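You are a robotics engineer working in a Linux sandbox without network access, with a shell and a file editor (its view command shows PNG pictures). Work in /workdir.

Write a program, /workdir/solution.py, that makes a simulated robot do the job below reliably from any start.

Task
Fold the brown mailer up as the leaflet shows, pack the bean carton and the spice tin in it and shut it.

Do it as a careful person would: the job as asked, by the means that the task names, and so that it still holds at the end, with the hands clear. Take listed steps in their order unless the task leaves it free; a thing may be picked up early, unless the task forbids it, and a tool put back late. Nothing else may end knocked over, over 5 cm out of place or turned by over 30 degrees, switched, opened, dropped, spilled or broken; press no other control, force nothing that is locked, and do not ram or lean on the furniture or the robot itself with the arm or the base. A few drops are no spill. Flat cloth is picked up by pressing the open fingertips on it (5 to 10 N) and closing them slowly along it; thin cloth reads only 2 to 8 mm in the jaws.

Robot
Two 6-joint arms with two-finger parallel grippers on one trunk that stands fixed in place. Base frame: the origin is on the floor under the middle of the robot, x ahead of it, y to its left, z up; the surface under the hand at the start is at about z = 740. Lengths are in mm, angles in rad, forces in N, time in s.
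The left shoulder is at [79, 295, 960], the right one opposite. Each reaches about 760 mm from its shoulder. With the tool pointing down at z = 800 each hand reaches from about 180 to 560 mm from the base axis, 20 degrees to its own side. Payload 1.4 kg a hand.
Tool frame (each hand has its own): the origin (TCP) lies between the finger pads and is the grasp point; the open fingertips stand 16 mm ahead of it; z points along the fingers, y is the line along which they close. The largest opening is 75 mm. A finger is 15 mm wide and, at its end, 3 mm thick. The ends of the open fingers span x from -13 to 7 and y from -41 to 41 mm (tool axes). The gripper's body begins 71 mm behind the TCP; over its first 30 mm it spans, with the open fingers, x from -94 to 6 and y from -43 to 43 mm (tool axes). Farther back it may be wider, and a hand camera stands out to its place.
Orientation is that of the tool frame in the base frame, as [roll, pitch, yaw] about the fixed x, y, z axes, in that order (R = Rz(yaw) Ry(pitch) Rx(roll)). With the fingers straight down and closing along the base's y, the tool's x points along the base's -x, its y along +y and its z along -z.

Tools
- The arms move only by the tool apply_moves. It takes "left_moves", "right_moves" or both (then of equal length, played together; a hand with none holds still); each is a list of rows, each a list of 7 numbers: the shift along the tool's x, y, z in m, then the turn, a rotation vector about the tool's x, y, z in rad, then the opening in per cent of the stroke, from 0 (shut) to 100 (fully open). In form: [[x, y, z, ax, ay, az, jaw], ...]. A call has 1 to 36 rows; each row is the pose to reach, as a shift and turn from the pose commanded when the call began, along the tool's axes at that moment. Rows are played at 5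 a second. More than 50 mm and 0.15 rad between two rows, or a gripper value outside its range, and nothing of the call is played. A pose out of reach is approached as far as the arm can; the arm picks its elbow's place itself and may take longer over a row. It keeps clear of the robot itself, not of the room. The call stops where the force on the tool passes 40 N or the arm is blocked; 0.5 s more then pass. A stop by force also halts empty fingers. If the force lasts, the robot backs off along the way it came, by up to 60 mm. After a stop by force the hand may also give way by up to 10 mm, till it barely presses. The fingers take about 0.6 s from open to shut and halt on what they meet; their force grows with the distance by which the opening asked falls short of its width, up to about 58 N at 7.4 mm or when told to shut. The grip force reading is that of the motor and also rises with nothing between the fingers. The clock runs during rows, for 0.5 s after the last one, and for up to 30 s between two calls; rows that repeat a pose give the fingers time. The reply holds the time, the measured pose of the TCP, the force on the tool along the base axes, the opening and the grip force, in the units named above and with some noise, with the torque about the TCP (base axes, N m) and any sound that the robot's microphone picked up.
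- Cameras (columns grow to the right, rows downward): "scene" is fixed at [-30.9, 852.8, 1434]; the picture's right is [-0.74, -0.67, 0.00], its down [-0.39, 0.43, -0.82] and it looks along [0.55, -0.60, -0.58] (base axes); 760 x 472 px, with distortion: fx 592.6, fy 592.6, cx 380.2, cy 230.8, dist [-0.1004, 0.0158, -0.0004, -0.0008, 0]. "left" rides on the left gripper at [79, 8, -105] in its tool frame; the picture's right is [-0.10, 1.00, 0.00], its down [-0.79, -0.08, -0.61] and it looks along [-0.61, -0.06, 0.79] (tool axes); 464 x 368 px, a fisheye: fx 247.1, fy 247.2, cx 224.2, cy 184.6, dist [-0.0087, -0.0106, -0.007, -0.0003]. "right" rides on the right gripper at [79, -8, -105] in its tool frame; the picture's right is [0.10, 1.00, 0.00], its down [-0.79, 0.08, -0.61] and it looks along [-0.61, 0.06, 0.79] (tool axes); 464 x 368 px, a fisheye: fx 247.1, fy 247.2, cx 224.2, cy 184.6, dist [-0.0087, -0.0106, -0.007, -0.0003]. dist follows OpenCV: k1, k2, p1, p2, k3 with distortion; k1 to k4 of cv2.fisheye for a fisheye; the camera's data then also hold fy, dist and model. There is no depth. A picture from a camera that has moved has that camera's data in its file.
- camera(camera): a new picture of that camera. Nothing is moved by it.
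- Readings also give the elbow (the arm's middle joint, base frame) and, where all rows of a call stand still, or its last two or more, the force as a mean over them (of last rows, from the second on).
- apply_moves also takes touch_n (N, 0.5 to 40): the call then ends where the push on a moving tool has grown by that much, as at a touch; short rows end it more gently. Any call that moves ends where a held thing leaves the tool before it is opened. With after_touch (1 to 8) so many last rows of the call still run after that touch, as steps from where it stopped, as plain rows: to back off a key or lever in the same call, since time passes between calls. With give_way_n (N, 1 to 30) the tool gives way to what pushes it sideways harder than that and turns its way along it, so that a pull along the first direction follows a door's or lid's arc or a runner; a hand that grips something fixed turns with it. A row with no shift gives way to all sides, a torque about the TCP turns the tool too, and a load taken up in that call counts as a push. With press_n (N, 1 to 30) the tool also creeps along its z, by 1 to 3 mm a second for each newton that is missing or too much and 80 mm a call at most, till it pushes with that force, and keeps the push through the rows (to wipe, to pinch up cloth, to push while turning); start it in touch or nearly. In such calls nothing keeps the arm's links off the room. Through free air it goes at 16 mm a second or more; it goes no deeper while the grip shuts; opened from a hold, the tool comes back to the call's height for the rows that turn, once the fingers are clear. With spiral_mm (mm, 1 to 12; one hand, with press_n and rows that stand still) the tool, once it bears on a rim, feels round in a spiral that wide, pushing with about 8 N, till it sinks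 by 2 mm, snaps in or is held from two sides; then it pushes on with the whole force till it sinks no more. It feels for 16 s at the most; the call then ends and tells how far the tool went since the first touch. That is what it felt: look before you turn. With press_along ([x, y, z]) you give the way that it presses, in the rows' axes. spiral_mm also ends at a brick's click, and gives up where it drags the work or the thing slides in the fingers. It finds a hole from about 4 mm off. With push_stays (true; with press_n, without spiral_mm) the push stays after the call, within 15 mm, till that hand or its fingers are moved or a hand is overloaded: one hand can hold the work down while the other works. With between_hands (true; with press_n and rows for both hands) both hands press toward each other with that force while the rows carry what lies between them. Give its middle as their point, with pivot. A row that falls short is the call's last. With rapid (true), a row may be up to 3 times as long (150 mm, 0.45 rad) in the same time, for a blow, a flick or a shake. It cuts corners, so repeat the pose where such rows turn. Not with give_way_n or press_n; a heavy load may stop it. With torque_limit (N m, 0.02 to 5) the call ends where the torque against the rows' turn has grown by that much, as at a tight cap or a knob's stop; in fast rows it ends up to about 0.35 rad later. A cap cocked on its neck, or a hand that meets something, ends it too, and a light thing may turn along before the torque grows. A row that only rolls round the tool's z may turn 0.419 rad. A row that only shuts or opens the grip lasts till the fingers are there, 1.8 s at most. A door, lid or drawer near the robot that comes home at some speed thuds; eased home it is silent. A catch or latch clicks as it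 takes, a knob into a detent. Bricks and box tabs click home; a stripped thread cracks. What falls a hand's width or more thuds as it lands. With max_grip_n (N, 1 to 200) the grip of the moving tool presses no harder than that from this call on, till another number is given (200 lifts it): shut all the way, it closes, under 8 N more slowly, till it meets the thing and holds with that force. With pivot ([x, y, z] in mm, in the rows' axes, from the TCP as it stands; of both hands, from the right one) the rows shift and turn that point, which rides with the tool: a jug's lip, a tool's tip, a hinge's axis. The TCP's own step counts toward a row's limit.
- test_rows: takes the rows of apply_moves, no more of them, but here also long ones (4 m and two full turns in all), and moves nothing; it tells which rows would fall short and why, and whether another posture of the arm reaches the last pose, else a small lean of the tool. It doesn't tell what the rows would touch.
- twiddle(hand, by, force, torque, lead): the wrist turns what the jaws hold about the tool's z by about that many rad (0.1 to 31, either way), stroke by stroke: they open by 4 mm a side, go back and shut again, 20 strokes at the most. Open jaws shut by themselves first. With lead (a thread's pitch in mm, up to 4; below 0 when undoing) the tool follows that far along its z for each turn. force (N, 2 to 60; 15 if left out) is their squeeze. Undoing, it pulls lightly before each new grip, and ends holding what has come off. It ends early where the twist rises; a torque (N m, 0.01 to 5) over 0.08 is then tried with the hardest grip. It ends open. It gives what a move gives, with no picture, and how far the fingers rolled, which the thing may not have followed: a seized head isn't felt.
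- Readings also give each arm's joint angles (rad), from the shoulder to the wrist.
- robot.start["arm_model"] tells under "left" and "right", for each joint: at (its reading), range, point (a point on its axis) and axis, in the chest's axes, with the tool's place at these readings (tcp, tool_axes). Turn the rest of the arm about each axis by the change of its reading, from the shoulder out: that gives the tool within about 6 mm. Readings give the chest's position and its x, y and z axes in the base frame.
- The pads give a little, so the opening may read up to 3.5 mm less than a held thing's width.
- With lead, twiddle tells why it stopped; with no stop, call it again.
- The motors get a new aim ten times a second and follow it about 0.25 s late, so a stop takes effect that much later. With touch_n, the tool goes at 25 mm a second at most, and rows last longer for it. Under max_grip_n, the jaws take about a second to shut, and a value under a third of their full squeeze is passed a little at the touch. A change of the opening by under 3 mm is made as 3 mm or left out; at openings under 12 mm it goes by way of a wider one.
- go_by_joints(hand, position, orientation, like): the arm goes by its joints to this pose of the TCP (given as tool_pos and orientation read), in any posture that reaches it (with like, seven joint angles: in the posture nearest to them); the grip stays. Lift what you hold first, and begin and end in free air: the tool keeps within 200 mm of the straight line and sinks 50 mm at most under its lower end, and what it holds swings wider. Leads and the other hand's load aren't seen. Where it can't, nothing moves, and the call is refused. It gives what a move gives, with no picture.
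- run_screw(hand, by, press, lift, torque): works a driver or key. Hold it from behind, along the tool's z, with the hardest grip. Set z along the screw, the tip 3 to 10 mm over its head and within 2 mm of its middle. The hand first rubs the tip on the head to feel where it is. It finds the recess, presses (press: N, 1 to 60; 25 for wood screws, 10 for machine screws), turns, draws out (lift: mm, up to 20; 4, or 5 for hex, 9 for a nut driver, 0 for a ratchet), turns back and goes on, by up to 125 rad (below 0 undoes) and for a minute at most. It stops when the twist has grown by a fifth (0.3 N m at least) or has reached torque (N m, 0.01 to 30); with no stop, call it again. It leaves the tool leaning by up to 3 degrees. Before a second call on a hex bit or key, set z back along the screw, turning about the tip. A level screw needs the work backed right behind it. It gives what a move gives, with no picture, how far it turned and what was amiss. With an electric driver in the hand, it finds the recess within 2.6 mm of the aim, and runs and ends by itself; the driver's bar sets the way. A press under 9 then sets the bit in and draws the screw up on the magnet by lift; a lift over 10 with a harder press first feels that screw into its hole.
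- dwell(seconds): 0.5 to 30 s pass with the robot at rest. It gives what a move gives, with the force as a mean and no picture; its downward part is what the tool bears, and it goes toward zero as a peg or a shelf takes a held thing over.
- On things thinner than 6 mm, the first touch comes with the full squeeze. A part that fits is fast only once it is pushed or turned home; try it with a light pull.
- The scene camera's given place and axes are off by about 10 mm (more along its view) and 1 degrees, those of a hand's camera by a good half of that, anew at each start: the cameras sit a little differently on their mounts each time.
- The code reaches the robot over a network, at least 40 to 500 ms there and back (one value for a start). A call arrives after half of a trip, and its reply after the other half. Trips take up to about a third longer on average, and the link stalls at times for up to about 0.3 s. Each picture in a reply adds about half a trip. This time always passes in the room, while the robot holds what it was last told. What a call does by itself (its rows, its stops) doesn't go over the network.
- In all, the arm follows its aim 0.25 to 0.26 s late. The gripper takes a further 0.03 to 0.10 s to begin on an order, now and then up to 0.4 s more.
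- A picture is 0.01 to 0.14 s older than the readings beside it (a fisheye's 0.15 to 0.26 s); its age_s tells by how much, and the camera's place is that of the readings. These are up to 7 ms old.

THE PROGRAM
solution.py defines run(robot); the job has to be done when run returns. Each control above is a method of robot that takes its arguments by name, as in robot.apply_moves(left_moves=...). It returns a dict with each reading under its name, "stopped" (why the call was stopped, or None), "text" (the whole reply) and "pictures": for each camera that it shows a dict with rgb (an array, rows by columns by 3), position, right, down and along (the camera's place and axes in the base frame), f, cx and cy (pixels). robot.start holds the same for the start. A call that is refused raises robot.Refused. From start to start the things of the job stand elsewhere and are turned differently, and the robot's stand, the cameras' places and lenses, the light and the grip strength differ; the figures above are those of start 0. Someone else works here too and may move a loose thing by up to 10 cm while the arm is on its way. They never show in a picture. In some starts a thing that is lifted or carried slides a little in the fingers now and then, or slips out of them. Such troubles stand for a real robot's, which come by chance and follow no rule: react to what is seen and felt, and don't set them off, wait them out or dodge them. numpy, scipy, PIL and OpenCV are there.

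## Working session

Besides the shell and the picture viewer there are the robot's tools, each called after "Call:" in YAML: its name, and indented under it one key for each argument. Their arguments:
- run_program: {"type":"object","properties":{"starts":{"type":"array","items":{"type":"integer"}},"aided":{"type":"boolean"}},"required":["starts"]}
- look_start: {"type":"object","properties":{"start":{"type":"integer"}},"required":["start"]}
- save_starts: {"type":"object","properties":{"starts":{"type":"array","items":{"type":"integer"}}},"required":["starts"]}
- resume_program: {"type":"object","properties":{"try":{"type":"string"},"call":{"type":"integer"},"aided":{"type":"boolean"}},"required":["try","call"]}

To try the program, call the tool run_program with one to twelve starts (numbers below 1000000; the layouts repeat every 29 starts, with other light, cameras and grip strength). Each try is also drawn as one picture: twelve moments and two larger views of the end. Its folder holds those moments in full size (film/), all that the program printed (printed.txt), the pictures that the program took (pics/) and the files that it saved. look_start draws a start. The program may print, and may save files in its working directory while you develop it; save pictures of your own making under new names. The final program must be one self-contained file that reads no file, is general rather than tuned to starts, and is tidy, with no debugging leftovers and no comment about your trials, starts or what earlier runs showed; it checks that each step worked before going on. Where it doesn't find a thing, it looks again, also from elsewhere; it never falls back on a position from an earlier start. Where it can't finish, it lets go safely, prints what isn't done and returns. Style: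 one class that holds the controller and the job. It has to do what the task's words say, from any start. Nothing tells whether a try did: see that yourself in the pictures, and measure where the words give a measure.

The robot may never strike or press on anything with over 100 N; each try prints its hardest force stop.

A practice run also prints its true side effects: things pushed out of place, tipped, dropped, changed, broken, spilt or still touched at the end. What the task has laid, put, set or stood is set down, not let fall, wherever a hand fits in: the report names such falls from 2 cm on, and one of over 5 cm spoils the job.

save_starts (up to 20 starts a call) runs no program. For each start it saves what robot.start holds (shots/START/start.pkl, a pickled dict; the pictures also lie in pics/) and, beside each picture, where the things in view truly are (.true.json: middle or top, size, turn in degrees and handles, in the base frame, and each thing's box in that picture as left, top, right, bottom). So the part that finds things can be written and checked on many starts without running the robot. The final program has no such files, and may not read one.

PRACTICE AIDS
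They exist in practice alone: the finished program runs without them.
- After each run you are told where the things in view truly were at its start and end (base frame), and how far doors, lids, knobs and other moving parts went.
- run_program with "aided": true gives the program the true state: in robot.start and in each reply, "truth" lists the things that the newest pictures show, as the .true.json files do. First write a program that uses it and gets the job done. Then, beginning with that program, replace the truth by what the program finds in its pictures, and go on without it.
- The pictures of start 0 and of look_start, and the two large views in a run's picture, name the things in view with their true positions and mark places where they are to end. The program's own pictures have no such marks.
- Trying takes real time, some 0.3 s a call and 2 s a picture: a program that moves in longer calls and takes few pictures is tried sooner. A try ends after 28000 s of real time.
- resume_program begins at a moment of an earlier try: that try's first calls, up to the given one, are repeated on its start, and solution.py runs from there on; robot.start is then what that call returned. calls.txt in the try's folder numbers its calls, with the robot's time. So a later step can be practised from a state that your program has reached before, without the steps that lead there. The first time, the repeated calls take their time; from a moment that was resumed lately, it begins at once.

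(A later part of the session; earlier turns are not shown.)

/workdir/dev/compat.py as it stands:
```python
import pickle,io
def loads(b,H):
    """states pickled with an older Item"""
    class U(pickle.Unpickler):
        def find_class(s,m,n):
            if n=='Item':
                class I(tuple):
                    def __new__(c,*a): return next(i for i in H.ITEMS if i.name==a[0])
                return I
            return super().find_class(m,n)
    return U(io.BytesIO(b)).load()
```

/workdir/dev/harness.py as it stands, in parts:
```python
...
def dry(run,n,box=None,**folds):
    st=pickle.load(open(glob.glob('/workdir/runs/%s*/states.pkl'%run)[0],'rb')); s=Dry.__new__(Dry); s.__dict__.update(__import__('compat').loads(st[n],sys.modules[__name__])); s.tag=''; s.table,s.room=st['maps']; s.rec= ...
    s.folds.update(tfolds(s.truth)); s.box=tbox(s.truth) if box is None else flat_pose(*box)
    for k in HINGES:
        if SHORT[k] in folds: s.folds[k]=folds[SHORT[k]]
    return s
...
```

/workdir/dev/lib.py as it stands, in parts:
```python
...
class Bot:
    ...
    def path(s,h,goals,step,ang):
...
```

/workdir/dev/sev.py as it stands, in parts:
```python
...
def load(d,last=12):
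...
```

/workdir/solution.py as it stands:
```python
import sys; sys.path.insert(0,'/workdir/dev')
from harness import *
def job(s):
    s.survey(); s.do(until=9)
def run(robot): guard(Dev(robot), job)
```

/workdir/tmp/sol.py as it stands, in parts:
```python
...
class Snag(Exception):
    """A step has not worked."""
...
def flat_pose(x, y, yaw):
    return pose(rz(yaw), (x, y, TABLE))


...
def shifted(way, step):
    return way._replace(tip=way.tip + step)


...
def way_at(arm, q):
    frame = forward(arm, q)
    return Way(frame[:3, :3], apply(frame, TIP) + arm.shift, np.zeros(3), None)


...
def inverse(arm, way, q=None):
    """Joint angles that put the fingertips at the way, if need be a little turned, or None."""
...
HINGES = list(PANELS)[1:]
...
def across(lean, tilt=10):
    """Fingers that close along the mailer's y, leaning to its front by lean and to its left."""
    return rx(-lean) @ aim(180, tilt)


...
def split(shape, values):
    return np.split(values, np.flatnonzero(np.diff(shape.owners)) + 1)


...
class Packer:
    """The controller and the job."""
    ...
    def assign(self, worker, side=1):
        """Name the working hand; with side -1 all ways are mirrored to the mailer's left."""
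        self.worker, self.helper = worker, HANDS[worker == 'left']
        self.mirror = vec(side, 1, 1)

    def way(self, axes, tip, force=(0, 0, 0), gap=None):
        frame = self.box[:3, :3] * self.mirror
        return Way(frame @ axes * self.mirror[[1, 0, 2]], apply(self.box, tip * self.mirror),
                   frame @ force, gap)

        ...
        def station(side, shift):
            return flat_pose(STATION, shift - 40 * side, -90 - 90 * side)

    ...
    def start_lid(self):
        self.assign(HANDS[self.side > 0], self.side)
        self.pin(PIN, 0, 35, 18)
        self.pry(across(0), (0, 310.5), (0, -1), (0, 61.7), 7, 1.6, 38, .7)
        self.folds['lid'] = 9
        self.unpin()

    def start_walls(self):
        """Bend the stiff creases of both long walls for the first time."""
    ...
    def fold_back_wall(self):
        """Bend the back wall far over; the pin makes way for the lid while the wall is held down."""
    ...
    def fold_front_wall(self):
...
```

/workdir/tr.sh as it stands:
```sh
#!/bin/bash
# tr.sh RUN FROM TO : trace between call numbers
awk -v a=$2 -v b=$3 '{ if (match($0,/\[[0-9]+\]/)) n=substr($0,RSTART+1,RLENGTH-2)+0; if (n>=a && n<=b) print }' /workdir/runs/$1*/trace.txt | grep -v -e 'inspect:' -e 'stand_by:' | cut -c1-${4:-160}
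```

Call:
run_program:
  starts: [179,182]
  aided: true

```text
start 179: the program ran to its end; ended at 943 s after 510 calls; force stops 0; side effects: none; picture: runs/168_start179/film.png
truly, at the start (base frame, mm): brown mailer middle [339.0, -140.0, 741.0], turned -113.0 degrees; bean carton middle [251.0, 302.0, 751.0], turned 144.0 degrees; brown mailer inside top [342.0, -142.0, 743.0], turned -113.0 degrees; spice tin middle [360.0, -519.0, 749.0], turned -138.0 degrees; brown mailer right inner wall middle [255.0, -334.0, 741.0], turned to 0.0 degrees (shut 90.0, open 0.0); brown mailer right wall top middle [270.0, -301.0, 741.0], turned to 0.0 degrees (shut 90.0, open 0.0); brown mailer right outer wall middle [284.0, -266.0, 741.0], turned to 0.0 degrees (shut 90.0, open 0.0); brown mailer right back ear middle [375.0, -294.0, 741.0], turned to 0.0 degrees (shut 90.0, open 0.0); brown mailer right front ear middle [202.0, -220.0, 741.0], turned to -0.0 degrees (shut 90.0, open 0.0); brown mailer right lid wing middle [467.0, -323.0, 741.0], turned to 0.0 degrees (shut 90.0, open 0.0); brown mailer back wall middle [427.0, -178.0, 741.0], turned to -0.0 degrees (shut 90.0, open 0.0); brown mailer front wall middle [251.0, -102.0, 741.0], turned to 0.0 degrees (shut 90.0, open 0.0); brown mailer lid middle [513.0, -215.0, 741.0], turned to -0.0 degrees (shut 90.0, open 0.0); brown mailer tuck flap middle [596.0, -251.0, 741.0], turned to -0.0 degrees (shut 90.0, open 0.0); leaflet middle [658.0, 260.0, 873.0], turned -89.0 degrees; brown mailer left back ear middle [476.0, -60.0, 741.0], turned to 0.0 degrees (shut 90.0, open 0.0)
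truly, at the end (base frame, mm): brown mailer middle [437.0, -2.0, 741.0], turned -90.0 degrees; bean carton middle [251.0, 302.0, 751.0], turned 144.0 degrees; brown mailer inside top [441.0, -2.0, 743.0], turned -90.0 degrees; spice tin middle [474.0, -598.0, 749.0], turned -168.0 degrees; brown mailer tuck flap middle [525.0, -2.0, 958.0], turned to -1.2 degrees (shut 90.0, open 0.0); brown mailer right lid wing middle [513.0, -120.0, 869.0], turned to 0.0 degrees (shut 90.0, open 0.0); brown mailer left inner wall middle [438.0, 208.0, 753.0], turned to 1.0 degrees (shut 90.0, open 0.0); brown mailer lid middle [513.0, -2.0, 869.0], turned to -1.0 degrees (shut 90.0, open 0.0); brown mailer left wall top middle [438.0, 173.0, 743.0], turned to 12.8 degrees (shut 90.0, open 0.0); brown mailer right front ear middle [401.0, -109.0, 775.0], turned to 75.7 degrees (shut 90.0, open 0.0); brown mailer left front ear middle [402.0, 103.0, 775.0], turned to 79.5 degrees (shut 90.0, open 0.0); brown mailer right back ear middle [474.0, -104.0, 777.0], turned to 85.1 degrees (shut 90.0, open 0.0); brown mailer left lid wing middle [514.0, 115.0, 869.0], turned to -0.0 degrees (shut 90.0, open 0.0); brown mailer left outer wall middle [438.0, 135.0, 742.0], turned to 0.9 degrees (shut 90.0, open 0.0); brown mailer front wall middle [375.0, -2.0, 775.0], turned to 88.2 degrees (shut 90.0, open 0.0); brown mailer right outer wall middle [437.0, -140.0, 742.0], turned to 0.1 degrees (shut 90.0, open 0.0)
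truly, parts that move: brown mailer right inner wall turns from 90 (shut) to 0 (open) degrees: 0 at the start, 0 to 0 on the way, -0 at the end; brown mailer right wall top turns from 90 (shut) to 0 (open) degrees: 0 at the start, 0 to 0 on the way, 0 at the end; brown mailer right outer wall turns from 90 (shut) to 0 (open) degrees: 0 at the start, 0 to 1.4 on the way, 0.1 at the end; brown mailer right back ear turns from 90 (shut) to 0 (open) degrees: 0 at the start, -22.1 to 164.9 on the way, 85.1 at the end; brown mailer right front ear turns from 90 (shut) to 0 (open) degrees: -0 at the start, -64.7 to 146.7 on the way, 75.7 at the end; brown mailer right lid wing turns from 90 (shut) to 0 (open) degrees: 0 at the start, 0 to 0.1 on the way, 0 at the end; brown mailer back wall turns from 90 (shut) to 0 (open) degrees: -0 at the start, -0 to 146.7 on the way, 84 at the end; brown mailer front wall turns from 90 (shut) to 0 (open) degrees: 0 at the start, 0 to 157.2 on the way, 88.2 at the end
[510] end | 437 -2 741 -90 bearR=85 fearR=76 back=84 front=88 tuck=-1 bearL=86 topL=13 fearL=80
0:57 0:117 1:154 1:193 2:233 3:281 4:324 5:362 6:387 7:422 8:456

start 182: the program ran to its end; ended at 883 s after 487 calls; force stops 0; side effects: none; picture: runs/168_start182/film.png
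truly, at the start (base frame, mm): brown mailer middle [312.0, -36.0, 741.0], turned -122.0 degrees; bean carton middle [300.0, 313.0, 751.0], turned 116.0 degrees; brown mailer inside top [315.0, -38.0, 743.0], turned -122.0 degrees; spice tin middle [247.0, -379.0, 749.0], turned -42.0 degrees; brown mailer right back ear middle [323.0, -194.0, 741.0], turned to 0.0 degrees (shut 90.0, open 0.0); brown mailer right lid wing middle [410.0, -237.0, 741.0], turned to 0.0 degrees (shut 90.0, open 0.0); brown mailer back wall middle [393.0, -87.0, 741.0], turned to -0.0 degrees (shut 90.0, open 0.0); brown mailer front wall middle [231.0, 14.0, 741.0], turned to 0.0 degrees (shut 90.0, open 0.0); brown mailer right outer wall middle [238.0, -153.0, 741.0], turned to 0.0 degrees (shut 90.0, open 0.0); brown mailer lid middle [472.0, -137.0, 741.0], turned to -0.0 degrees (shut 90.0, open 0.0); brown mailer left front ear middle [300.0, 122.0, 741.0], turned to -0.0 degrees (shut 90.0, open 0.0); brown mailer right wall top middle [218.0, -184.0, 741.0], turned to 0.0 degrees (shut 90.0, open 0.0); brown mailer left outer wall middle [385.0, 80.0, 741.0], turned to 0.0 degrees (shut 90.0, open 0.0); brown mailer right inner wall middle [199.0, -215.0, 741.0], turned to 0.0 degrees (shut 90.0, open 0.0); brown mailer left wall top middle [405.0, 112.0, 741.0], turned to 0.0 degrees (shut 90.0, open 0.0); brown mailer tuck flap middle [548.0, -186.0, 741.0], turned to -0.0 degrees (shut 90.0, open 0.0)
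truly, at the end (base frame, mm): brown mailer middle [443.0, -4.0, 741.0], turned -92.0 degrees; bean carton middle [238.0, 272.0, 751.0], turned 86.0 degrees; brown mailer inside top [447.0, -4.0, 743.0], turned -92.0 degrees; spice tin middle [245.0, -514.0, 749.0], turned 48.0 degrees; brown mailer tuck flap middle [526.0, -7.0, 959.0], turned to -1.2 degrees (shut 90.0, open 0.0); brown mailer right lid wing middle [512.0, -124.0, 870.0], turned to 0.1 degrees (shut 90.0, open 0.0); brown mailer left inner wall middle [449.0, 206.0, 753.0], turned to -1.0 degrees (shut 90.0, open 0.0); brown mailer lid middle [516.0, -7.0, 869.0], turned to -1.4 degrees (shut 90.0, open 0.0); brown mailer left wall top middle [448.0, 170.0, 745.0], turned to 10.9 degrees (shut 90.0, open 0.0); brown mailer right front ear middle [403.0, -110.0, 776.0], turned to 76.1 degrees (shut 90.0, open 0.0); brown mailer left front ear middle [410.0, 102.0, 776.0], turned to 78.6 degrees (shut 90.0, open 0.0); brown mailer left lid wing middle [519.0, 111.0, 869.0], turned to 0.1 degrees (shut 90.0, open 0.0); brown mailer right back ear middle [476.0, -107.0, 776.0], turned to 87.2 degrees (shut 90.0, open 0.0); brown mailer left outer wall middle [447.0, 133.0, 743.0], turned to 2.5 degrees (shut 90.0, open 0.0); brown mailer right wall top middle [438.0, -179.0, 742.0], turned to -0.0 degrees (shut 90.0, open 0.0); brown mailer right outer wall middle [439.0, -142.0, 742.0], turned to 0.0 degrees (shut 90.0, open 0.0)
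truly, parts that move: brown mailer right back ear turns from 90 (shut) to 0 (open) degrees: 0 at the start, -29.4 to 169.5 on the way, 87.2 at the end; brown mailer right lid wing turns from 90 (shut) to 0 (open) degrees: 0 at the start, 0 to 0.1 on the way, 0.1 at the end; brown mailer back wall turns from 90 (shut) to 0 (open) degrees: -0 at the start, -0 to 149.2 on the way, 85.6 at the end; brown mailer front wall turns from 90 (shut) to 0 (open) degrees: 0 at the start, 0 to 158 on the way, 86.8 at the end; brown mailer right outer wall turns from 90 (shut) to 0 (open) degrees: 0 at the start, 0 to 1.5 on the way, 0 at the end; brown mailer lid turns from 90 (shut) to 0 (open) degrees: -0 at the start, -29.4 to 46.4 on the way, -1.4 at the end; brown mailer left front ear turns from 90 (shut) to 0 (open) degrees: -0 at the start, -67.4 to 151.9 on the way, 78.6 at the end; brown mailer right wall top turns from 90 (shut) to 0 (open) degrees: 0 at the start, 0 to 0 on the way, -0 at the end
[487] end | 443 -4 741 -92 bearR=87 back=86 front=87 lid=-1 fearL=79 outerL=2 topL=11 tuck=-1 fearR=76 bearL=88
0:57 0:136 1:172 2:211 3:259 4:301 5:339 6:364 7:399 8:434
```

```bash
cd /workdir; cp tmp/solution_161.py solution.py; sed -n '185,290p' runs/167_start179/calls.txt | awk '{printf "%s:%s:%s ",$1,$2,substr($4,1,1)}'; echo; echo; sed -n '225,544p' runs/167_start182/calls.txt | awk '{printf "%s:%d%s ",$1,$2,substr($4,1,1)}' | sed 's/a / /g'; echo; ./tr.sh 168_start179 230 260 170
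```

```text
185:320.7:a 186:321.8:a 187:322.9:a 188:324.2:a 189:325.6:a 190:326.9:a 191:328.1:a 192:330.0:a 193:334.9:a 194:336.6:a 195:338.1:a 196:340.1:a 197:343.6:a 198:344.7:a 199:345.9:d 200:346.1:c 201:347.8:a 202:348.9:a 203:350.1:d 204:350.3:c 205:354.4:a 206:357.0:a 207:358.1:a 208:359.3:d 209:359.5:c 210:361.4:a 211:362.6:a 212:363.8:d 213:364.0:c 214:369.1:a 215:370.2:a 216:371.5:a 217:372.6:a 218:373.8:a 219:374.9:a 220:376.4:a 221:377.5:a 222:381.2:a 223:382.1:a 224:383.4:a 225:384.5:a 226:385.6:a 227:386.7:a 228:388.0:a 229:389.4:a 230:390.7:a 231:391.8:a 232:393.8:a 233:398.6:a 234:400.3:a 235:401.8:a 236:403.7:a 237:407.2:a 238:408.3:a 239:409.5:d 240:409.7:c 241:411.4:a 242:412.5:a 243:413.7:d 244:413.9:c 245:418.0:a 246:420.6:a 247:421.7:a 248:422.9:d 249:423.1:c 250:425.1:a 251:426.2:a 252:427.4:d 253:427.6:c 254:432.8:a 255:433.9:a 256:435.2:a 257:436.3:a 258:437.5:a 259:438.6:a 260:439.8:a 261:440.9:a 262:442.2:a 263:443.3:a 264:444.7:a 265:446.1:a 266:447.6:a 267:448.8:a 268:449.9:a 269:453.2:a 270:457.3:a 271:458.4:a 272:459.6:d 273:459.8:c 274:461.4:a 275:462.6:a 276:463.8:d 277:463.9:c 278:468.1:a 279:470.2:a 280:471.3:a 281:472.5:d 282:472.7:c 283:474.7:a 284:475.8:a 285:477.0:d 286:477.2:c 287:483.4:a 288:484.5:a 289:485.8:a 290:486.9:a 

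225:384 226:386 227:387 228:390 229:392 230:393 231:398 232:401 233:402 234:403d 235:403c 236:405 237:406 238:407d 239:408c 240:411 241:414 242:415 243:417d 244:417c 245:419 246:420 247:421d 248:422c 249:428 250:429 251:430 252:431 253:433 254:434 255:435 256:442 257:444 258:445 259:447 260:449 261:451 262:453 263:454 264:456 265:457 266:459 267:460 268:463 269:465 270:467 271:470 272:474 273:475 274:476d 275:477c 276:479 277:480 278:481d 279:482c 280:486 281:490 282:491 283:493d 284:493c 285:496 286:497 287:498d 288:498c 289:505 290:506 291:508 292:509 293:510 294:515 295:517 296:518 297:520 298:522 299:523 300:526 301:527 302:529 303:530 304:532 305:533 306:535 307:538 308:539 309:543 310:547 311:548 312:549d 313:549c 314:552 315:553 316:554d 317:554c 318:558 319:563 320:564 321:565d 322:565c 323:568 324:569 325:570d 326:570c 327:578 328:579 329:580 330:581 331:582 332:583 333:585 334:586 335:590 336:592 337:594 338:596 339:597 340:599 341:600 342:602 343:603 344:605 345:607 346:608 347:615 348:620 349:621 350:622d 351:622c 352:625 353:626 354:627d 355:627c 356:632 357:635 358:636 359:638d 360:638c 361:640 362:641 363:643d 364:643c 365:646 366:650 367:652 368:655 369:661 370:663 371:664 372:668 373:671 374:672 375:673d 376:674c 377:676 378:677 379:678d 380:679c 381:683 382:687 383:688 384:689d 385:689c 386:692 387:693 388:694d 389:694c 390:700 391:701 392:702 393:703 394:704 395:712 396:714 397:719 398:722 399:724 400:726 401:731 402:733 403:735 404:738 405:742 406:743 407:744d 408:744c 409:747 410:748 411:749d 412:749c 413:754 414:757 415:758 416:759d 417:760c 418:762 419:763 420:764d 421:765c 422:771 423:772 424:773 425:774 426:775 427:776 428:778 429:779 430:783 431:784 432:790 433:792 434:795 435:796 436:802 437:804 438:806 439:810 440:814 441:815 442:817d 443:817c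 444:819 445:820 446:822d 447:822c 448:826 449:830 450:831 451:833d 452:833c 453:835 454:836 455:837d 456:838c 457:845 458:846 459:847 460:848 461:850 462:851 463:852 464:854 465:855 466:856 467:860 468:865 469:866 470:867d 471:867c 472:870 473:871 474:872d 475:872c 476:876 477:879 478:880 479:881d 480:882c 481:884 482:885 483:886d 484:887c 485:894 486:895 487:896 488:897 489:898 490:899 491:901 492:902 493:904 494:905 495:906 496:910 497:915 498:916 499:917d 500:917c 501:920 502:921 503:922d 504:922c 505:926 506:930 507:931 508:932d 509:932c 510:935 511:936 512:937d 513:937c 514:945 515:946 516:947 517:948 518:950 519:951 520:952 521:953 522:955 523:956 524:957 525:961 526:966 527:967 528:968d 529:968c 530:971 531:972 532:973d 533:973c 534:977 535:980 536:981 537:983d 538:983c 539:985 540:986 541:987d 542:988c 543:991 544:995 
[230] view_mailer:1222 r(74 172 274.8) F(2 -1 -1) g74.9/0 | 
[231] view_mailer:1223 r(75 172 274.7) F(3 -0 -2) g74.9/0 | 
[233] track | 
   seen off (-1 -1 0.3) lid 12/11
== 2 start the long walls [233]
[234] pin:1095 l(2 -73 51.2) F(1 0 2) | 
   land left 0.1 [-4.  3.  7.]
[241] pin:1096 l(4 -73 1.0) F(0 -0 16) | 411 -95 742 -176 
[242] pin:1096 l(5 -73 0.7) F(-1 -1 16) | 
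[243] start_walls:1915 r(2 334 61.4) F(1 -1 1) | 
[244] start_walls:1916 r(3 125 8.9) F(-2 2 -2) | 411 -94 744 -176 tilt 2 back=6 front=2 lid=44
[246] bend_front:1444 r(3 124 9.2) F(-2 1 -3) | 
[247] bend_front:1446 r(1 111 44.2) F(-3 3 -3) | 411 -92 756 -176 tilt 14 front=14 lid=35
[248] bend_front:1446 r(1 95 86.0) F(-1 0 -3) | 411 -87 770 -176 tilt 27 front=27 lid=25
[249] bend_front:1446 r(1 67 123.7) F(-2 2 -3) | 410 -78 783 -176 tilt 42 front=42
[250] bend_front:1446 r(1 43 144.2) F(-2 1 -3) | 409 -70 791 -176 tilt 52 front=52
[251] bend_front:1447 r(1 116 12.7) F(2 -1 1) | 411 -92 761 -176 tilt 19 back=2 front=18 lid=30
[252] unpin:1105 l(4 -71 68.4) F(0 0 -1) | 
[253] start_walls:1920 l(2 24 67.5) F(3 -3 0) | 
   land left -0.6 [-1.  4.  9.]
[259] start_walls:1921 l(1 33 0.8) F(-1 -2 18) | 414 -97 741 -177 back=16 lid=40
[260] start_walls:1921 l(1 32 0.2) F(-1 -2 16) | 
```

View /workdir/runs/167_start179/film.png

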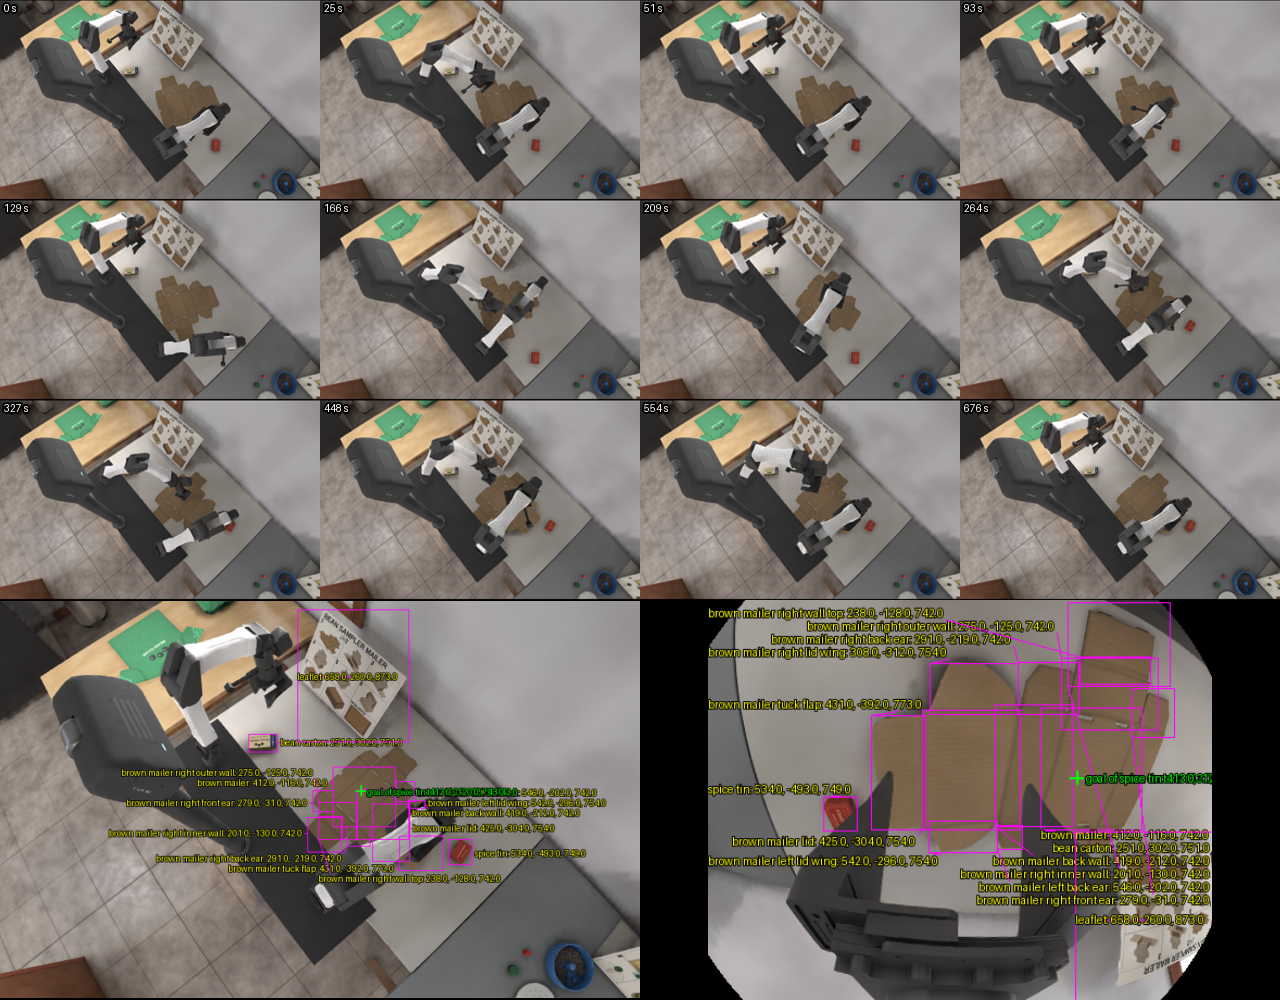

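```bash
cd /workdir/tmp; cat > ../dev/reachmap.py <<'EOF'
import sys; sys.path.insert(0,'/workdir/dev')
from harness import *
import harness, traceback
class Q(Dry):
    clear=False
    def jump(s,h,way,load=0):
        arm=s.arms[h]; q=inverse(arm,shifted(way,-arm.shift))
        if q is None: raise Snag('jump')
        arm.q=arm.pull=q; arm.way=way._replace(gap=way.gap if way.gap is not None else arm.way.gap); s.mark(arm,way)
    def mark(s,arm,way):
        m=np.abs(arm.limits.T-arm.q).min(); e=norm(way_at(arm,arm.q).axes-way.axes)
        s.worst=max(s.worst,e)
    def command(s,arm,way):
        r=Packer.command(s,arm,way); s.mark(arm,way); return r
    def send(s,rows,options): return len(rows)
    def bridge(s,before,row): return [row]
    def play(s,ways,step=30,hold=0,**k): Packer.play(s,ways,step=40)
    def read_gap(s,h): return 10
    def status(s,*a,**k): pass
    def out(s,*a,**k): pass
def trial(run,n,side,box,act,folds):
    s=dry(run,n,box); s.__class__=Q; s.side=side; s.worst=0; s.tabs=Counter(); s.folds=dict.fromkeys(HINGES,0.); s.folds.update(folds)
    for a in s.arms.values(): a.shift=np.zeros(3)
    try: act(s)
    except Snag as e:
        return 'X'+[x.name+str(x.lineno) for x in traceback.extract_tb(e.__traceback__) if x.name not in('play','work','help','jump','command','trial','<lambda>')][-1][-10:]
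    return '%.2f'%s.worst
ACTS={'lid':(lambda s:s.start_lid(),{}),'walls':(lambda s:s.start_walls(),{'lid':12}),
 'back':(lambda s:s.fold_back_wall(),{'lid':24,'front':18,'back':32}),'front':(lambda s:s.fold_front_wall(),{'front':18,'back':85})}
if __name__=='__main__':
  run,n=sys.argv[1],int(sys.argv[2])
  for side in (1,-1):
    for name,(act,f) in ACTS.items():
      for x,dyaw in ((410,0),(425,0),(410,5),(410,-5)):
        print(side,name,x,dyaw,' '.join('%d:%s'%(y,trial(run,n,side,(x,side*y,-90-90*side+side*dyaw),act,f)) for y in (-150,-130,-115,-100,-70,0,30,60)),flush=True)
EOF
time python3 ../dev/reachmap.py 168_start179 233
```

```text
1 lid 410 0 -150:0.00 -130:0.00 -115:0.00 -100:0.00 -70:0.00 0:0.00 30:0.00 60:0.00
1 lid 425 0 -150:0.00 -130:0.00 -115:0.00 -100:0.00 -70:0.00 0:0.00 30:0.00 60:0.00
1 lid 410 5 -150:0.00 -130:0.00 -115:0.00 -100:0.00 -70:0.00 0:0.00 30:0.00 60:0.00
1 lid 410 -5 -150:0.00 -130:0.00 -115:0.00 -100:0.00 -70:0.00 0:0.00 30:0.00 60:0.00
1 walls 410 0 -150:X_walls1915 -130:0.03 -115:0.00 -100:0.00 -70:0.00 0:0.00 30:0.00 60:0.00
1 walls 425 0 -150:X_walls1915 -130:0.03 -115:0.00 -100:0.00 -70:0.00 0:0.00 30:0.00 60:0.00
1 walls 410 5 -150:X_walls1915 -130:X_walls1915 -115:X_walls1915 -100:0.03 -70:0.00 0:0.00 30:0.00 60:0.00
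1 walls 410 -5 -150:0.00 -130:0.00 -115:0.00 -100:0.00 -70:0.00 0:0.00 30:0.00 60:0.00
1 back 410 0 -150:0.00 -130:0.00 -115:0.00 -100:0.00 -70:0.00 0:0.00 30:0.00 60:0.00
1 back 425 0 -150:0.00 -130:0.00 -115:0.00 -100:0.00 -70:0.00 0:0.00 30:0.00 60:0.00
1 back 410 5 -150:0.00 -130:0.00 -115:0.00 -100:0.00 -70:0.00 0:0.00 30:0.00 60:0.00
1 back 410 -5 -150:0.00 -130:0.00 -115:0.00 -100:0.00 -70:0.00 0:0.00 30:0.00 60:0.00
1 front 410 0 -150:0.00 -130:0.00 -115:0.00 -100:0.00 -70:0.00 0:0.00 30:0.00 60:0.00
1 front 425 0 -150:0.00 -130:0.00 -115:0.00 -100:0.00 -70:0.00 0:0.00 30:0.00 60:0.00
1 front 410 5 -150:0.00 -130:0.00 -115:0.00 -100:0.00 -70:0.00 0:0.00 30:0.00 60:0.00
1 front 410 -5 -150:0.00 -130:0.00 -115:0.00 -100:0.00 -70:0.00 0:0.00 30:0.00 60:0.00
-1 lid 410 0 -150:0.00 -130:0.00 -115:0.00 -100:0.00 -70:0.00 0:0.00 30:0.00 60:0.00
-1 lid 425 0 -150:0.00 -130:0.00 -115:0.00 -100:0.00 -70:0.00 0:0.00 30:0.00 60:0.00
-1 lid 410 5 -150:0.00 -130:0.00 -115:0.00 -100:0.00 -70:0.00 0:0.00 30:0.00 60:0.00
-1 lid 410 -5 -150:0.00 -130:0.00 -115:0.00 -100:0.00 -70:0.00 0:0.00 30:0.00 60:0.00
-1 walls 410 0 -150:X_walls1915 -130:0.02 -115:0.00 -100:0.00 -70:0.00 0:0.00 30:0.00 60:0.00
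-1 walls 425 0 -150:X_walls1915 -130:0.02 -115:0.00 -100:0.00 -70:0.00 0:0.00 30:0.00 60:0.00
-1 walls 410 5 -150:X_walls1915 -130:X_walls1915 -115:X_walls1915 -100:0.03 -70:0.00 0:0.00 30:0.00 60:0.00
-1 walls 410 -5 -150:0.00 -130:0.00 -115:0.00 -100:0.00 -70:0.00 0:0.00 30:0.00 60:0.00
-1 back 410 0 -150:0.00 -130:0.00 -115:0.00 -100:0.00 -70:0.00 0:0.00 30:0.00 60:0.00
-1 back 425 0 -150:0.00 -130:0.00 -115:0.00 -100:0.00 -70:0.00 0:0.00 30:0.00 60:0.00
-1 back 410 5 -150:0.00 -130:0.00 -115:0.00 -100:0.00 -70:0.00 0:0.00 30:0.00 60:0.00
-1 back 410 -5 -150:0.00 -130:0.00 -115:0.00 -100:0.00 -70:0.00 0:0.00 30:0.00 60:0.00
-1 front 410 0 -150:0.00 -130:0.00 -115:0.00 -100:0.00 -70:0.00 0:0.00 30:0.00 60:0.00
-1 front 425 0 -150:0.00 -130:0.00 -115:0.00 -100:0.00 -70:0.00 0:0.00 30:0.00 60:0.00
-1 front 410 5 -150:0.00 -130:0.00 -115:0.00 -100:0.00 -70:0.00 0:0.00 30:0.00 60:0.00
-1 front 410 -5 -150:0.00 -130:0.00 -115:0.00 -100:0.00 -70:0.00 0:0.00 30:0.00 60:0.00
real	0m44.815s
user	0m44.341s
sys	0m0.552s
```

```bash
cd /workdir/tmp; cat > r1.py <<'EOF'
import sys; sys.path.insert(0,'/workdir/dev')
from reachmap import *
s=dry('168_start179',233,(412,-116,-176)); s.assign('right',1); arm=s.arms['right']
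print(s.station[:2,3],np.degrees(arm.limits).T)
for box in ((412,-116,-176),(410,-148,-174),(410,-130,-174)):
  s.box=flat_pose(*box); print(box)
  for lean,y,z in ((57,335,60),(50,335,60),(45,335,60),(57,330,7),(50,330,7),(57,275,7),(70,262,60),(74,240,105),(74,214,133)):
    o=''
    for tilt in (22,12,30):
      w=s.way(across(lean,tilt),(0,y,z),gap=0); q=inverse(arm,w)
      o+=' | '+('None' if q is None else str(np.degrees(q))+' %.2f'%norm(way_at(arm,q).axes-w.axes))
    print(lean,y,z,o)
import compat
for f in sorted(glob.glob('/workdir/runs/1[3-6]*/states.pkl')):
    st=pickle.load(open(f,'rb')); n=max(k for k in st if k!='maps')
    try: d=compat.loads(st[n],harness)
    except Exception: continue
    if 'station' in d and abs(d['station'][1,3])>60: print(int(f.split('start')[1].split('/')[0])%29,d['side'],d['station'][:2,3],end='; ')
EOF
python3 r1.py
```

```text
[410. -85.] [[-148.  -88.    2.  -88.    2. -118.]
 [ 173.  118.  175.   88.  178.  118.]]
(412, -116, -176)
57 335 60  | None | None | [-42.  63.  67.  71.  30. -42.] 0.00
50 335 60  | [-39.  63.  61.  75.  39. -42.] 0.00 | None | [-41.  56.  76.  60.  35. -37.] 0.00
45 335 60  | [-38.  58.  68.  68.  42. -39.] 0.00 | None | [-40.  51.  81.  53.  38. -34.] 0.00
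57 330 7  | [-40.  78.  50.  80.  35. -47.] 0.00 | None | [-42.  69.  68.  63.  30. -41.] 0.00
50 330 7  | [-39.  69.  63.  67.  39. -42.] 0.00 | None | [-41.  62.  78.  52.  35. -36.] 0.00
57 275 7  | [-35.  66.  74.  61.  33. -38.] 0.00 | [-32.  76.  55.  81.  38. -45.] 0.00 | [-36.  59.  88.  43.  29. -30.] 0.00
70 262 60  | [-35.  69.  65.  83.  24. -48.] 0.02 | None | [-37.  62.  79.  66.  20. -40.] 0.00
74 240 105  | [-34.  61.  73.  83.  21. -46.] 0.06 | None | [-35.  56.  84.  70.  16. -39.] 0.00
74 214 133  | [-31.  56.  78.  83.  19. -44.] 0.01 | None | [-32.  47.  93.  60.  15. -29.] 0.00
(410, -148, -174)
57 335 60  | None | None | None
50 335 60  | None | None | [-43.  66.  56.  75.  36. -43.] 0.00
45 335 60  | [-40.  69.  46.  82.  44. -45.] 0.00 | None | [-42.  60.  64.  67.  39. -41.] 0.00
57 330 7  | [-42.  86.  31.  83.  37. -48.] 0.23 | None | [-43.  81.  43.  81.  32. -47.] 0.00
50 330 7  | [-41.  80.  39.  83.  40. -47.] 0.01 | None | [-42.  71.  59.  67.  35. -43.] 0.00
57 275 7  | [-37.  75.  56.  76.  34. -45.] 0.00 | None | [-39.  67.  72.  59.  30. -39.] 0.00
70 262 60  | None | None | [-39.  71.  62.  83.  22. -48.] 0.02
74 240 105  | None | None | [-38.  63.  70.  83.  19. -46.] 0.05
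74 214 133  | [-34.  56.  73.  83.  22. -42.] 0.14 | None | [-35.  57.  76.  83.  17. -45.] 0.00
(410, -130, -174)
57 335 60  | None | None | [-42.  70.  53.  81.  31. -45.] 0.00
50 335 60  | None | None | [-41.  62.  65.  69.  35. -41.] 0.00
45 335 60  | [-38.  64.  56.  76.  43. -42.] 0.00 | None | [-40.  57.  71.  61.  38. -38.] 0.00
57 330 7  | None | None | [-42.  76.  54.  73.  31. -45.] 0.00
50 330 7  | [-39.  75.  49.  77.  40. -45.] 0.00 | None | [-41.  67.  67.  60.  35. -40.] 0.00
57 275 7  | [-35.  71.  64.  70.  34. -42.] 0.00 | None | [-37.  64.  79.  53.  29. -35.] 0.00
70 262 60  | None | None | [-38.  68.  68.  78.  21. -46.] 0.00
74 240 105  | None | None | [-36.  62.  73.  83.  17. -47.] 0.00
74 214 133  | [-32.  56.  75.  83.  20. -43.] 0.09 | None | [-33.  53.  83.  74.  16. -39.] 0.00
4 1 [ 410. -100.]; 5 1 [ 410. -100.]; 4 1 [ 410. -100.]; 5 1 [410. -85.]; 15 1 [410. -85.]; 5 1 [ 410. -100.]; 4 1 [ 410. -100.]; 5 1 [410. -85.]; 5 1 [410. -85.]; 
```

```bash
cd /workdir/runs/167_start182; ls pics | grep png | sort -n | sed -n '38,80p' | tr '\n' ' '; python3 - <<'EOF'
import cv2,glob,numpy as np,os
F=sorted(glob.glob('pics/*.png'),key=lambda f:int(os.path.basename(f).split('_')[0]))
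cams=[l.split() for l in open('calls.txt') if 'camera' in l]
F=[f for f in F if not os.path.basename(f).startswith('000')]
print(len(F),len(cams))
m={int(c[0]):f for c,f in zip(cams,F)}
sel=[313,322,351,360,376,385,408,417,443,452,471,480]
ims=[]
for n in sel:
    im=cv2.imread(m[n])[30:300,60:400].copy(); cv2.putText(im,str(n),(5,20),0,.7,(0,255,255),2); ims.append(im)
cv2.imwrite('/workdir/tmp/v1.png',np.vstack([np.hstack(ims[i:i+4]) for i in range(0,12,4)]))
EOF
```

```text
283_right.png 287_right.png 316_left.png 320_left.png 326_right.png 330_right.png 357_left.png 361_left.png 366_right.png 370_right.png 397_left.png 401_left.png 406_right.png 410_right.png 423_left.png 427_left.png 433_right.png 437_right.png 457_left.png 461_left.png 466_right.png 471_right.png 494_left.png 498_left.png 503_right.png 507_right.png 523_left.png 527_left.png 532_right.png 536_right.png 553_left.png 557_left.png 562_right.png 566_right.png 583_left.png 587_left.png 592_right.png 596_right.png 72 72
```

View /workdir/tmp/v1.png

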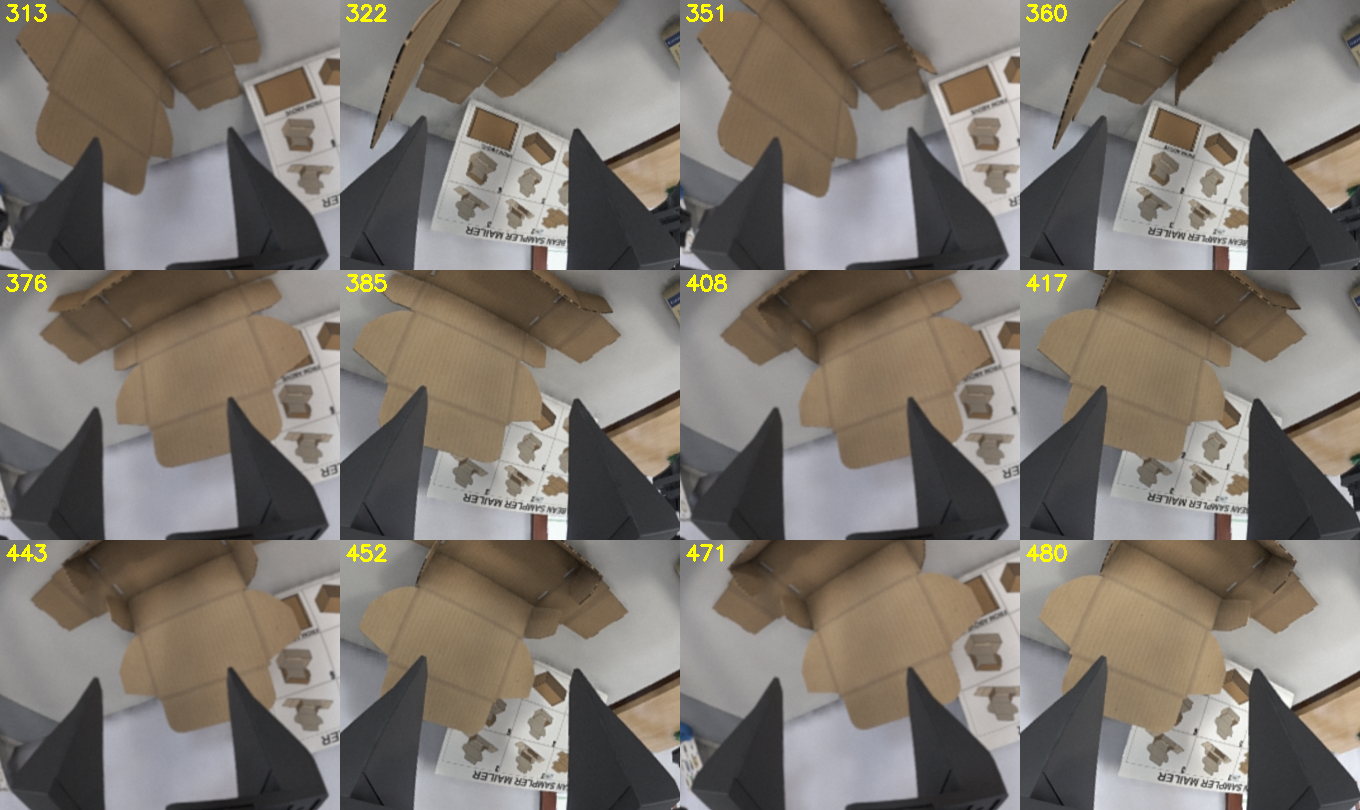

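```bash
cd /workdir; cat > tmp/peek.py <<'EOF'
import numpy as np
def run(robot):
    s=robot.start
    for h in ('left','right'): print(h,*[np.round(s[h+'_'+k],2).tolist() for k in ('tool_pos','orientation','wrist_force','finger_gap')])
    T={}
    for c in ('scene','left','right'):
        for t in robot.camera(camera=c).get('truth',[]): T[t['name'].replace('brown mailer ','')]=t
    print({k:t['now'] for k,t in T.items() if abs(t.get('now',0))>1},T.get('brown mailer'))
EOF
cp tmp/peek.py solution.py; ./tr.sh 168_start182 360 436 150 | grep -v -e view_mailer
```

```text
[364] track | 
   seen off (3 -0 -0.0) back 82/81 front 85/87
== 6 fold the right ears in [364]
[365] pin:1095 l(-40 -12 47.7) F(-1 -1 1) | 
   land left 0.2 [-6.  3. 14.]
[371] pin:1096 l(-41 -11 0.6) F(0 -1 12) | 
[372] pin:1096 l(-42 -14 -1.5) F(-0 -1 23) | 
[373] fold_ear:1477 r(194 112 46.9) F(-0 -3 2) | 
[374] fold_ear:1478 r(127 112 11.5) F(0 -2 2) | 
[375] fold_ear:1479 r(59 48 13.6) F(1 -4 2) | bearR=170 back=75
[376] fold_ear:1480 r(205 15 70.5) F(-1 1 -2) | bearR=87
[377] fold_ear:1477 r(195 -118 45.9) F(0 1 -1) | 
[378] fold_ear:1478 r(127 -122 12.3) F(5 -2 5) | 
[379] fold_ear:1479 r(64 -39 14.6) F(0 3 -3) | 437 2 741 -90 front=86 fearR=148
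[380] fold_ear:1480 r(206 -6 68.8) F(0 0 -1) | fearR=76
[381] unpin:1105 l(-39 -8 21.8) F(-0 -1 -2) | 
[399] track | 
   seen off (2 -1 0.6) bearR 88/87 back 76/74 front 84/85 fearR 81/76
== 7 fold the left ears in [399]
[400] pin:1095 r(-38 -9 50.1) F(1 -0 1) | 
   land right 6.6 [-6. -4. 12.]
[406] pin:1096 r(-38 -11 0.6) F(-1 -3 22) | 
[407] pin:1096 r(-38 -9 1.2) F(-2 -3 17) | 
[408] fold_ear:1477 l(197 113 42.4) F(1 -0 2) | 
[409] fold_ear:1478 l(132 113 13.4) F(2 1 1) | 
[410] fold_ear:1479 l(57 48 11.9) F(1 -2 2) | back=77 bearL=172
[411] fold_ear:1480 l(206 11 68.2) F(-0 1 -2) | bearL=88
[412] fold_ear:1477 l(194 -117 45.1) F(0 2 -2) | 
[413] fold_ear:1478 l(130 -122 12.3) F(4 -3 6) | 438 1 741 -90 
[414] fold_ear:1479 l(64 -38 14.3) F(2 2 -4) | 443 -4 741 -92 front=84 fearL=152
[415] fold_ear:1480 l(207 -6 71.6) F(-1 -0 -2) | fearL=79
[416] unpin:1105 r(-38 -6 23.5) F(-0 -0 -1) | 
[434] track | 
   seen off (2 -0 0.8) back 78/77 front 84/83 fearL 81/79 bearL 90/88
== 8 lift the left wall [434]
[435] pin:1095 r(-39 -10 49.6) F(-1 -1 2) | 
   land right 6.5 [-2. -3. 10.]
```

Call:
resume_program:
  try: "167_start182"
  call: 431
  aided: true

```text
start 182: the program ran to its end; ended at 785 s after 3 calls; force stops 0; side effects: sampler is still touched; picture: runs/169_start182/film.png
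truly, at the start (base frame, mm): brown mailer middle [312.0, -36.0, 741.0], turned -122.0 degrees; bean carton middle [300.0, 313.0, 751.0], turned 116.0 degrees; brown mailer inside top [315.0, -38.0, 743.0], turned -122.0 degrees; spice tin middle [247.0, -379.0, 749.0], turned -42.0 degrees; brown mailer right back ear middle [323.0, -194.0, 741.0], turned to 0.0 degrees (shut 90.0, open 0.0); brown mailer right lid wing middle [410.0, -237.0, 741.0], turned to 0.0 degrees (shut 90.0, open 0.0); brown mailer back wall middle [393.0, -87.0, 741.0], turned to -0.0 degrees (shut 90.0, open 0.0); brown mailer front wall middle [231.0, 14.0, 741.0], turned to 0.0 degrees (shut 90.0, open 0.0); brown mailer right outer wall middle [238.0, -153.0, 741.0], turned to 0.0 degrees (shut 90.0, open 0.0); brown mailer lid middle [472.0, -137.0, 741.0], turned to -0.0 degrees (shut 90.0, open 0.0); brown mailer left front ear middle [300.0, 122.0, 741.0], turned to -0.0 degrees (shut 90.0, open 0.0); brown mailer right wall top middle [218.0, -184.0, 741.0], turned to 0.0 degrees (shut 90.0, open 0.0); brown mailer left outer wall middle [385.0, 80.0, 741.0], turned to 0.0 degrees (shut 90.0, open 0.0); brown mailer right inner wall middle [199.0, -215.0, 741.0], turned to 0.0 degrees (shut 90.0, open 0.0); brown mailer left wall top middle [405.0, 112.0, 741.0], turned to 0.0 degrees (shut 90.0, open 0.0); brown mailer tuck flap middle [548.0, -186.0, 741.0], turned to -0.0 degrees (shut 90.0, open 0.0)
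truly, at the end (base frame, mm): brown mailer middle [439.0, -4.0, 741.0], turned -90.0 degrees; bean carton middle [239.0, 272.0, 751.0], turned 87.0 degrees; spice tin middle [245.0, -514.0, 749.0], turned 48.0 degrees; brown mailer left back ear middle [512.0, 123.0, 772.0], turned to -6.9 degrees (shut 90.0, open 0.0); brown mailer front wall middle [373.0, -4.0, 775.0], turned to 81.4 degrees (shut 90.0, open 0.0); brown mailer right front ear middle [399.0, -110.0, 778.0], turned to 76.8 degrees (shut 90.0, open 0.0); brown mailer back wall middle [509.0, -4.0, 775.0], turned to 76.0 degrees (shut 90.0, open 0.0); brown mailer right outer wall middle [438.0, -142.0, 742.0], turned to 0.0 degrees (shut 90.0, open 0.0); brown mailer left outer wall middle [440.0, 133.0, 742.0], turned to 0.3 degrees (shut 90.0, open 0.0); brown mailer left wall top middle [440.0, 171.0, 742.0], turned to 0.2 degrees (shut 90.0, open 0.0); brown mailer left lid wing middle [533.0, 113.0, 866.0], turned to 0.1 degrees (shut 90.0, open 0.0); brown mailer left inner wall middle [440.0, 208.0, 742.0], turned to 0.2 degrees (shut 90.0, open 0.0); brown mailer right wall top middle [438.0, -179.0, 742.0], turned to -0.0 degrees (shut 90.0, open 0.0); brown mailer lid middle [532.0, -5.0, 866.0], turned to -0.4 degrees (shut 90.0, open 0.0); brown mailer right lid wing middle [531.0, -122.0, 866.0], turned to 0.1 degrees (shut 90.0, open 0.0); brown mailer right inner wall middle [438.0, -216.0, 742.0], turned to -0.0 degrees (shut 90.0, open 0.0)
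truly, parts that move: brown mailer right back ear turns from 90 (shut) to 0 (open) degrees: 0 at the start, -20.7 to 167.2 on the way, 85.9 at the end; brown mailer right lid wing turns from 90 (shut) to 0 (open) degrees: 0 at the start, 0 to 0.1 on the way, 0.1 at the end; brown mailer back wall turns from 90 (shut) to 0 (open) degrees: -0 at the start, -0.1 to 145.9 on the way, 76 at the end; brown mailer front wall turns from 90 (shut) to 0 (open) degrees: 0 at the start, 0 to 153.5 on the way, 81.4 at the end; brown mailer right outer wall turns from 90 (shut) to 0 (open) degrees: 0 at the start, 0 to 1.5 on the way, 0 at the end; brown mailer lid turns from 90 (shut) to 0 (open) degrees: -0 at the start, -26.9 to 49.3 on the way, -0.4 at the end; brown mailer left front ear turns from 90 (shut) to 0 (open) degrees: -0 at the start, -51 to 0.1 on the way, -25.7 at the end; brown mailer right wall top turns from 90 (shut) to 0 (open) degrees: 0 at the start, 0 to 0 on the way, -0 at the end
left [542.7, 141.0, 762.2] [-2.35, -0.2, -2.17] [-1.6, -0.3, 1.9] 0.0
right [424.9, -50.3, 754.0] [2.98, 0.44, 3.11] [-1.7, -0.4, 19.8] 0.0
{'left back ear': -6.9, 'front wall': 81.4, 'right front ear': 76.8, 'right back ear': 85.9, 'back wall': 76.0} {'name': 'brown mailer', 'centre': [439.0, -4.0, 741.0], 'size': [206.0, 123.0, 3.0], 'yaw': -90.0, 'tilt': 0, 'foot_top_z': [740.0, 743.0]}
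```

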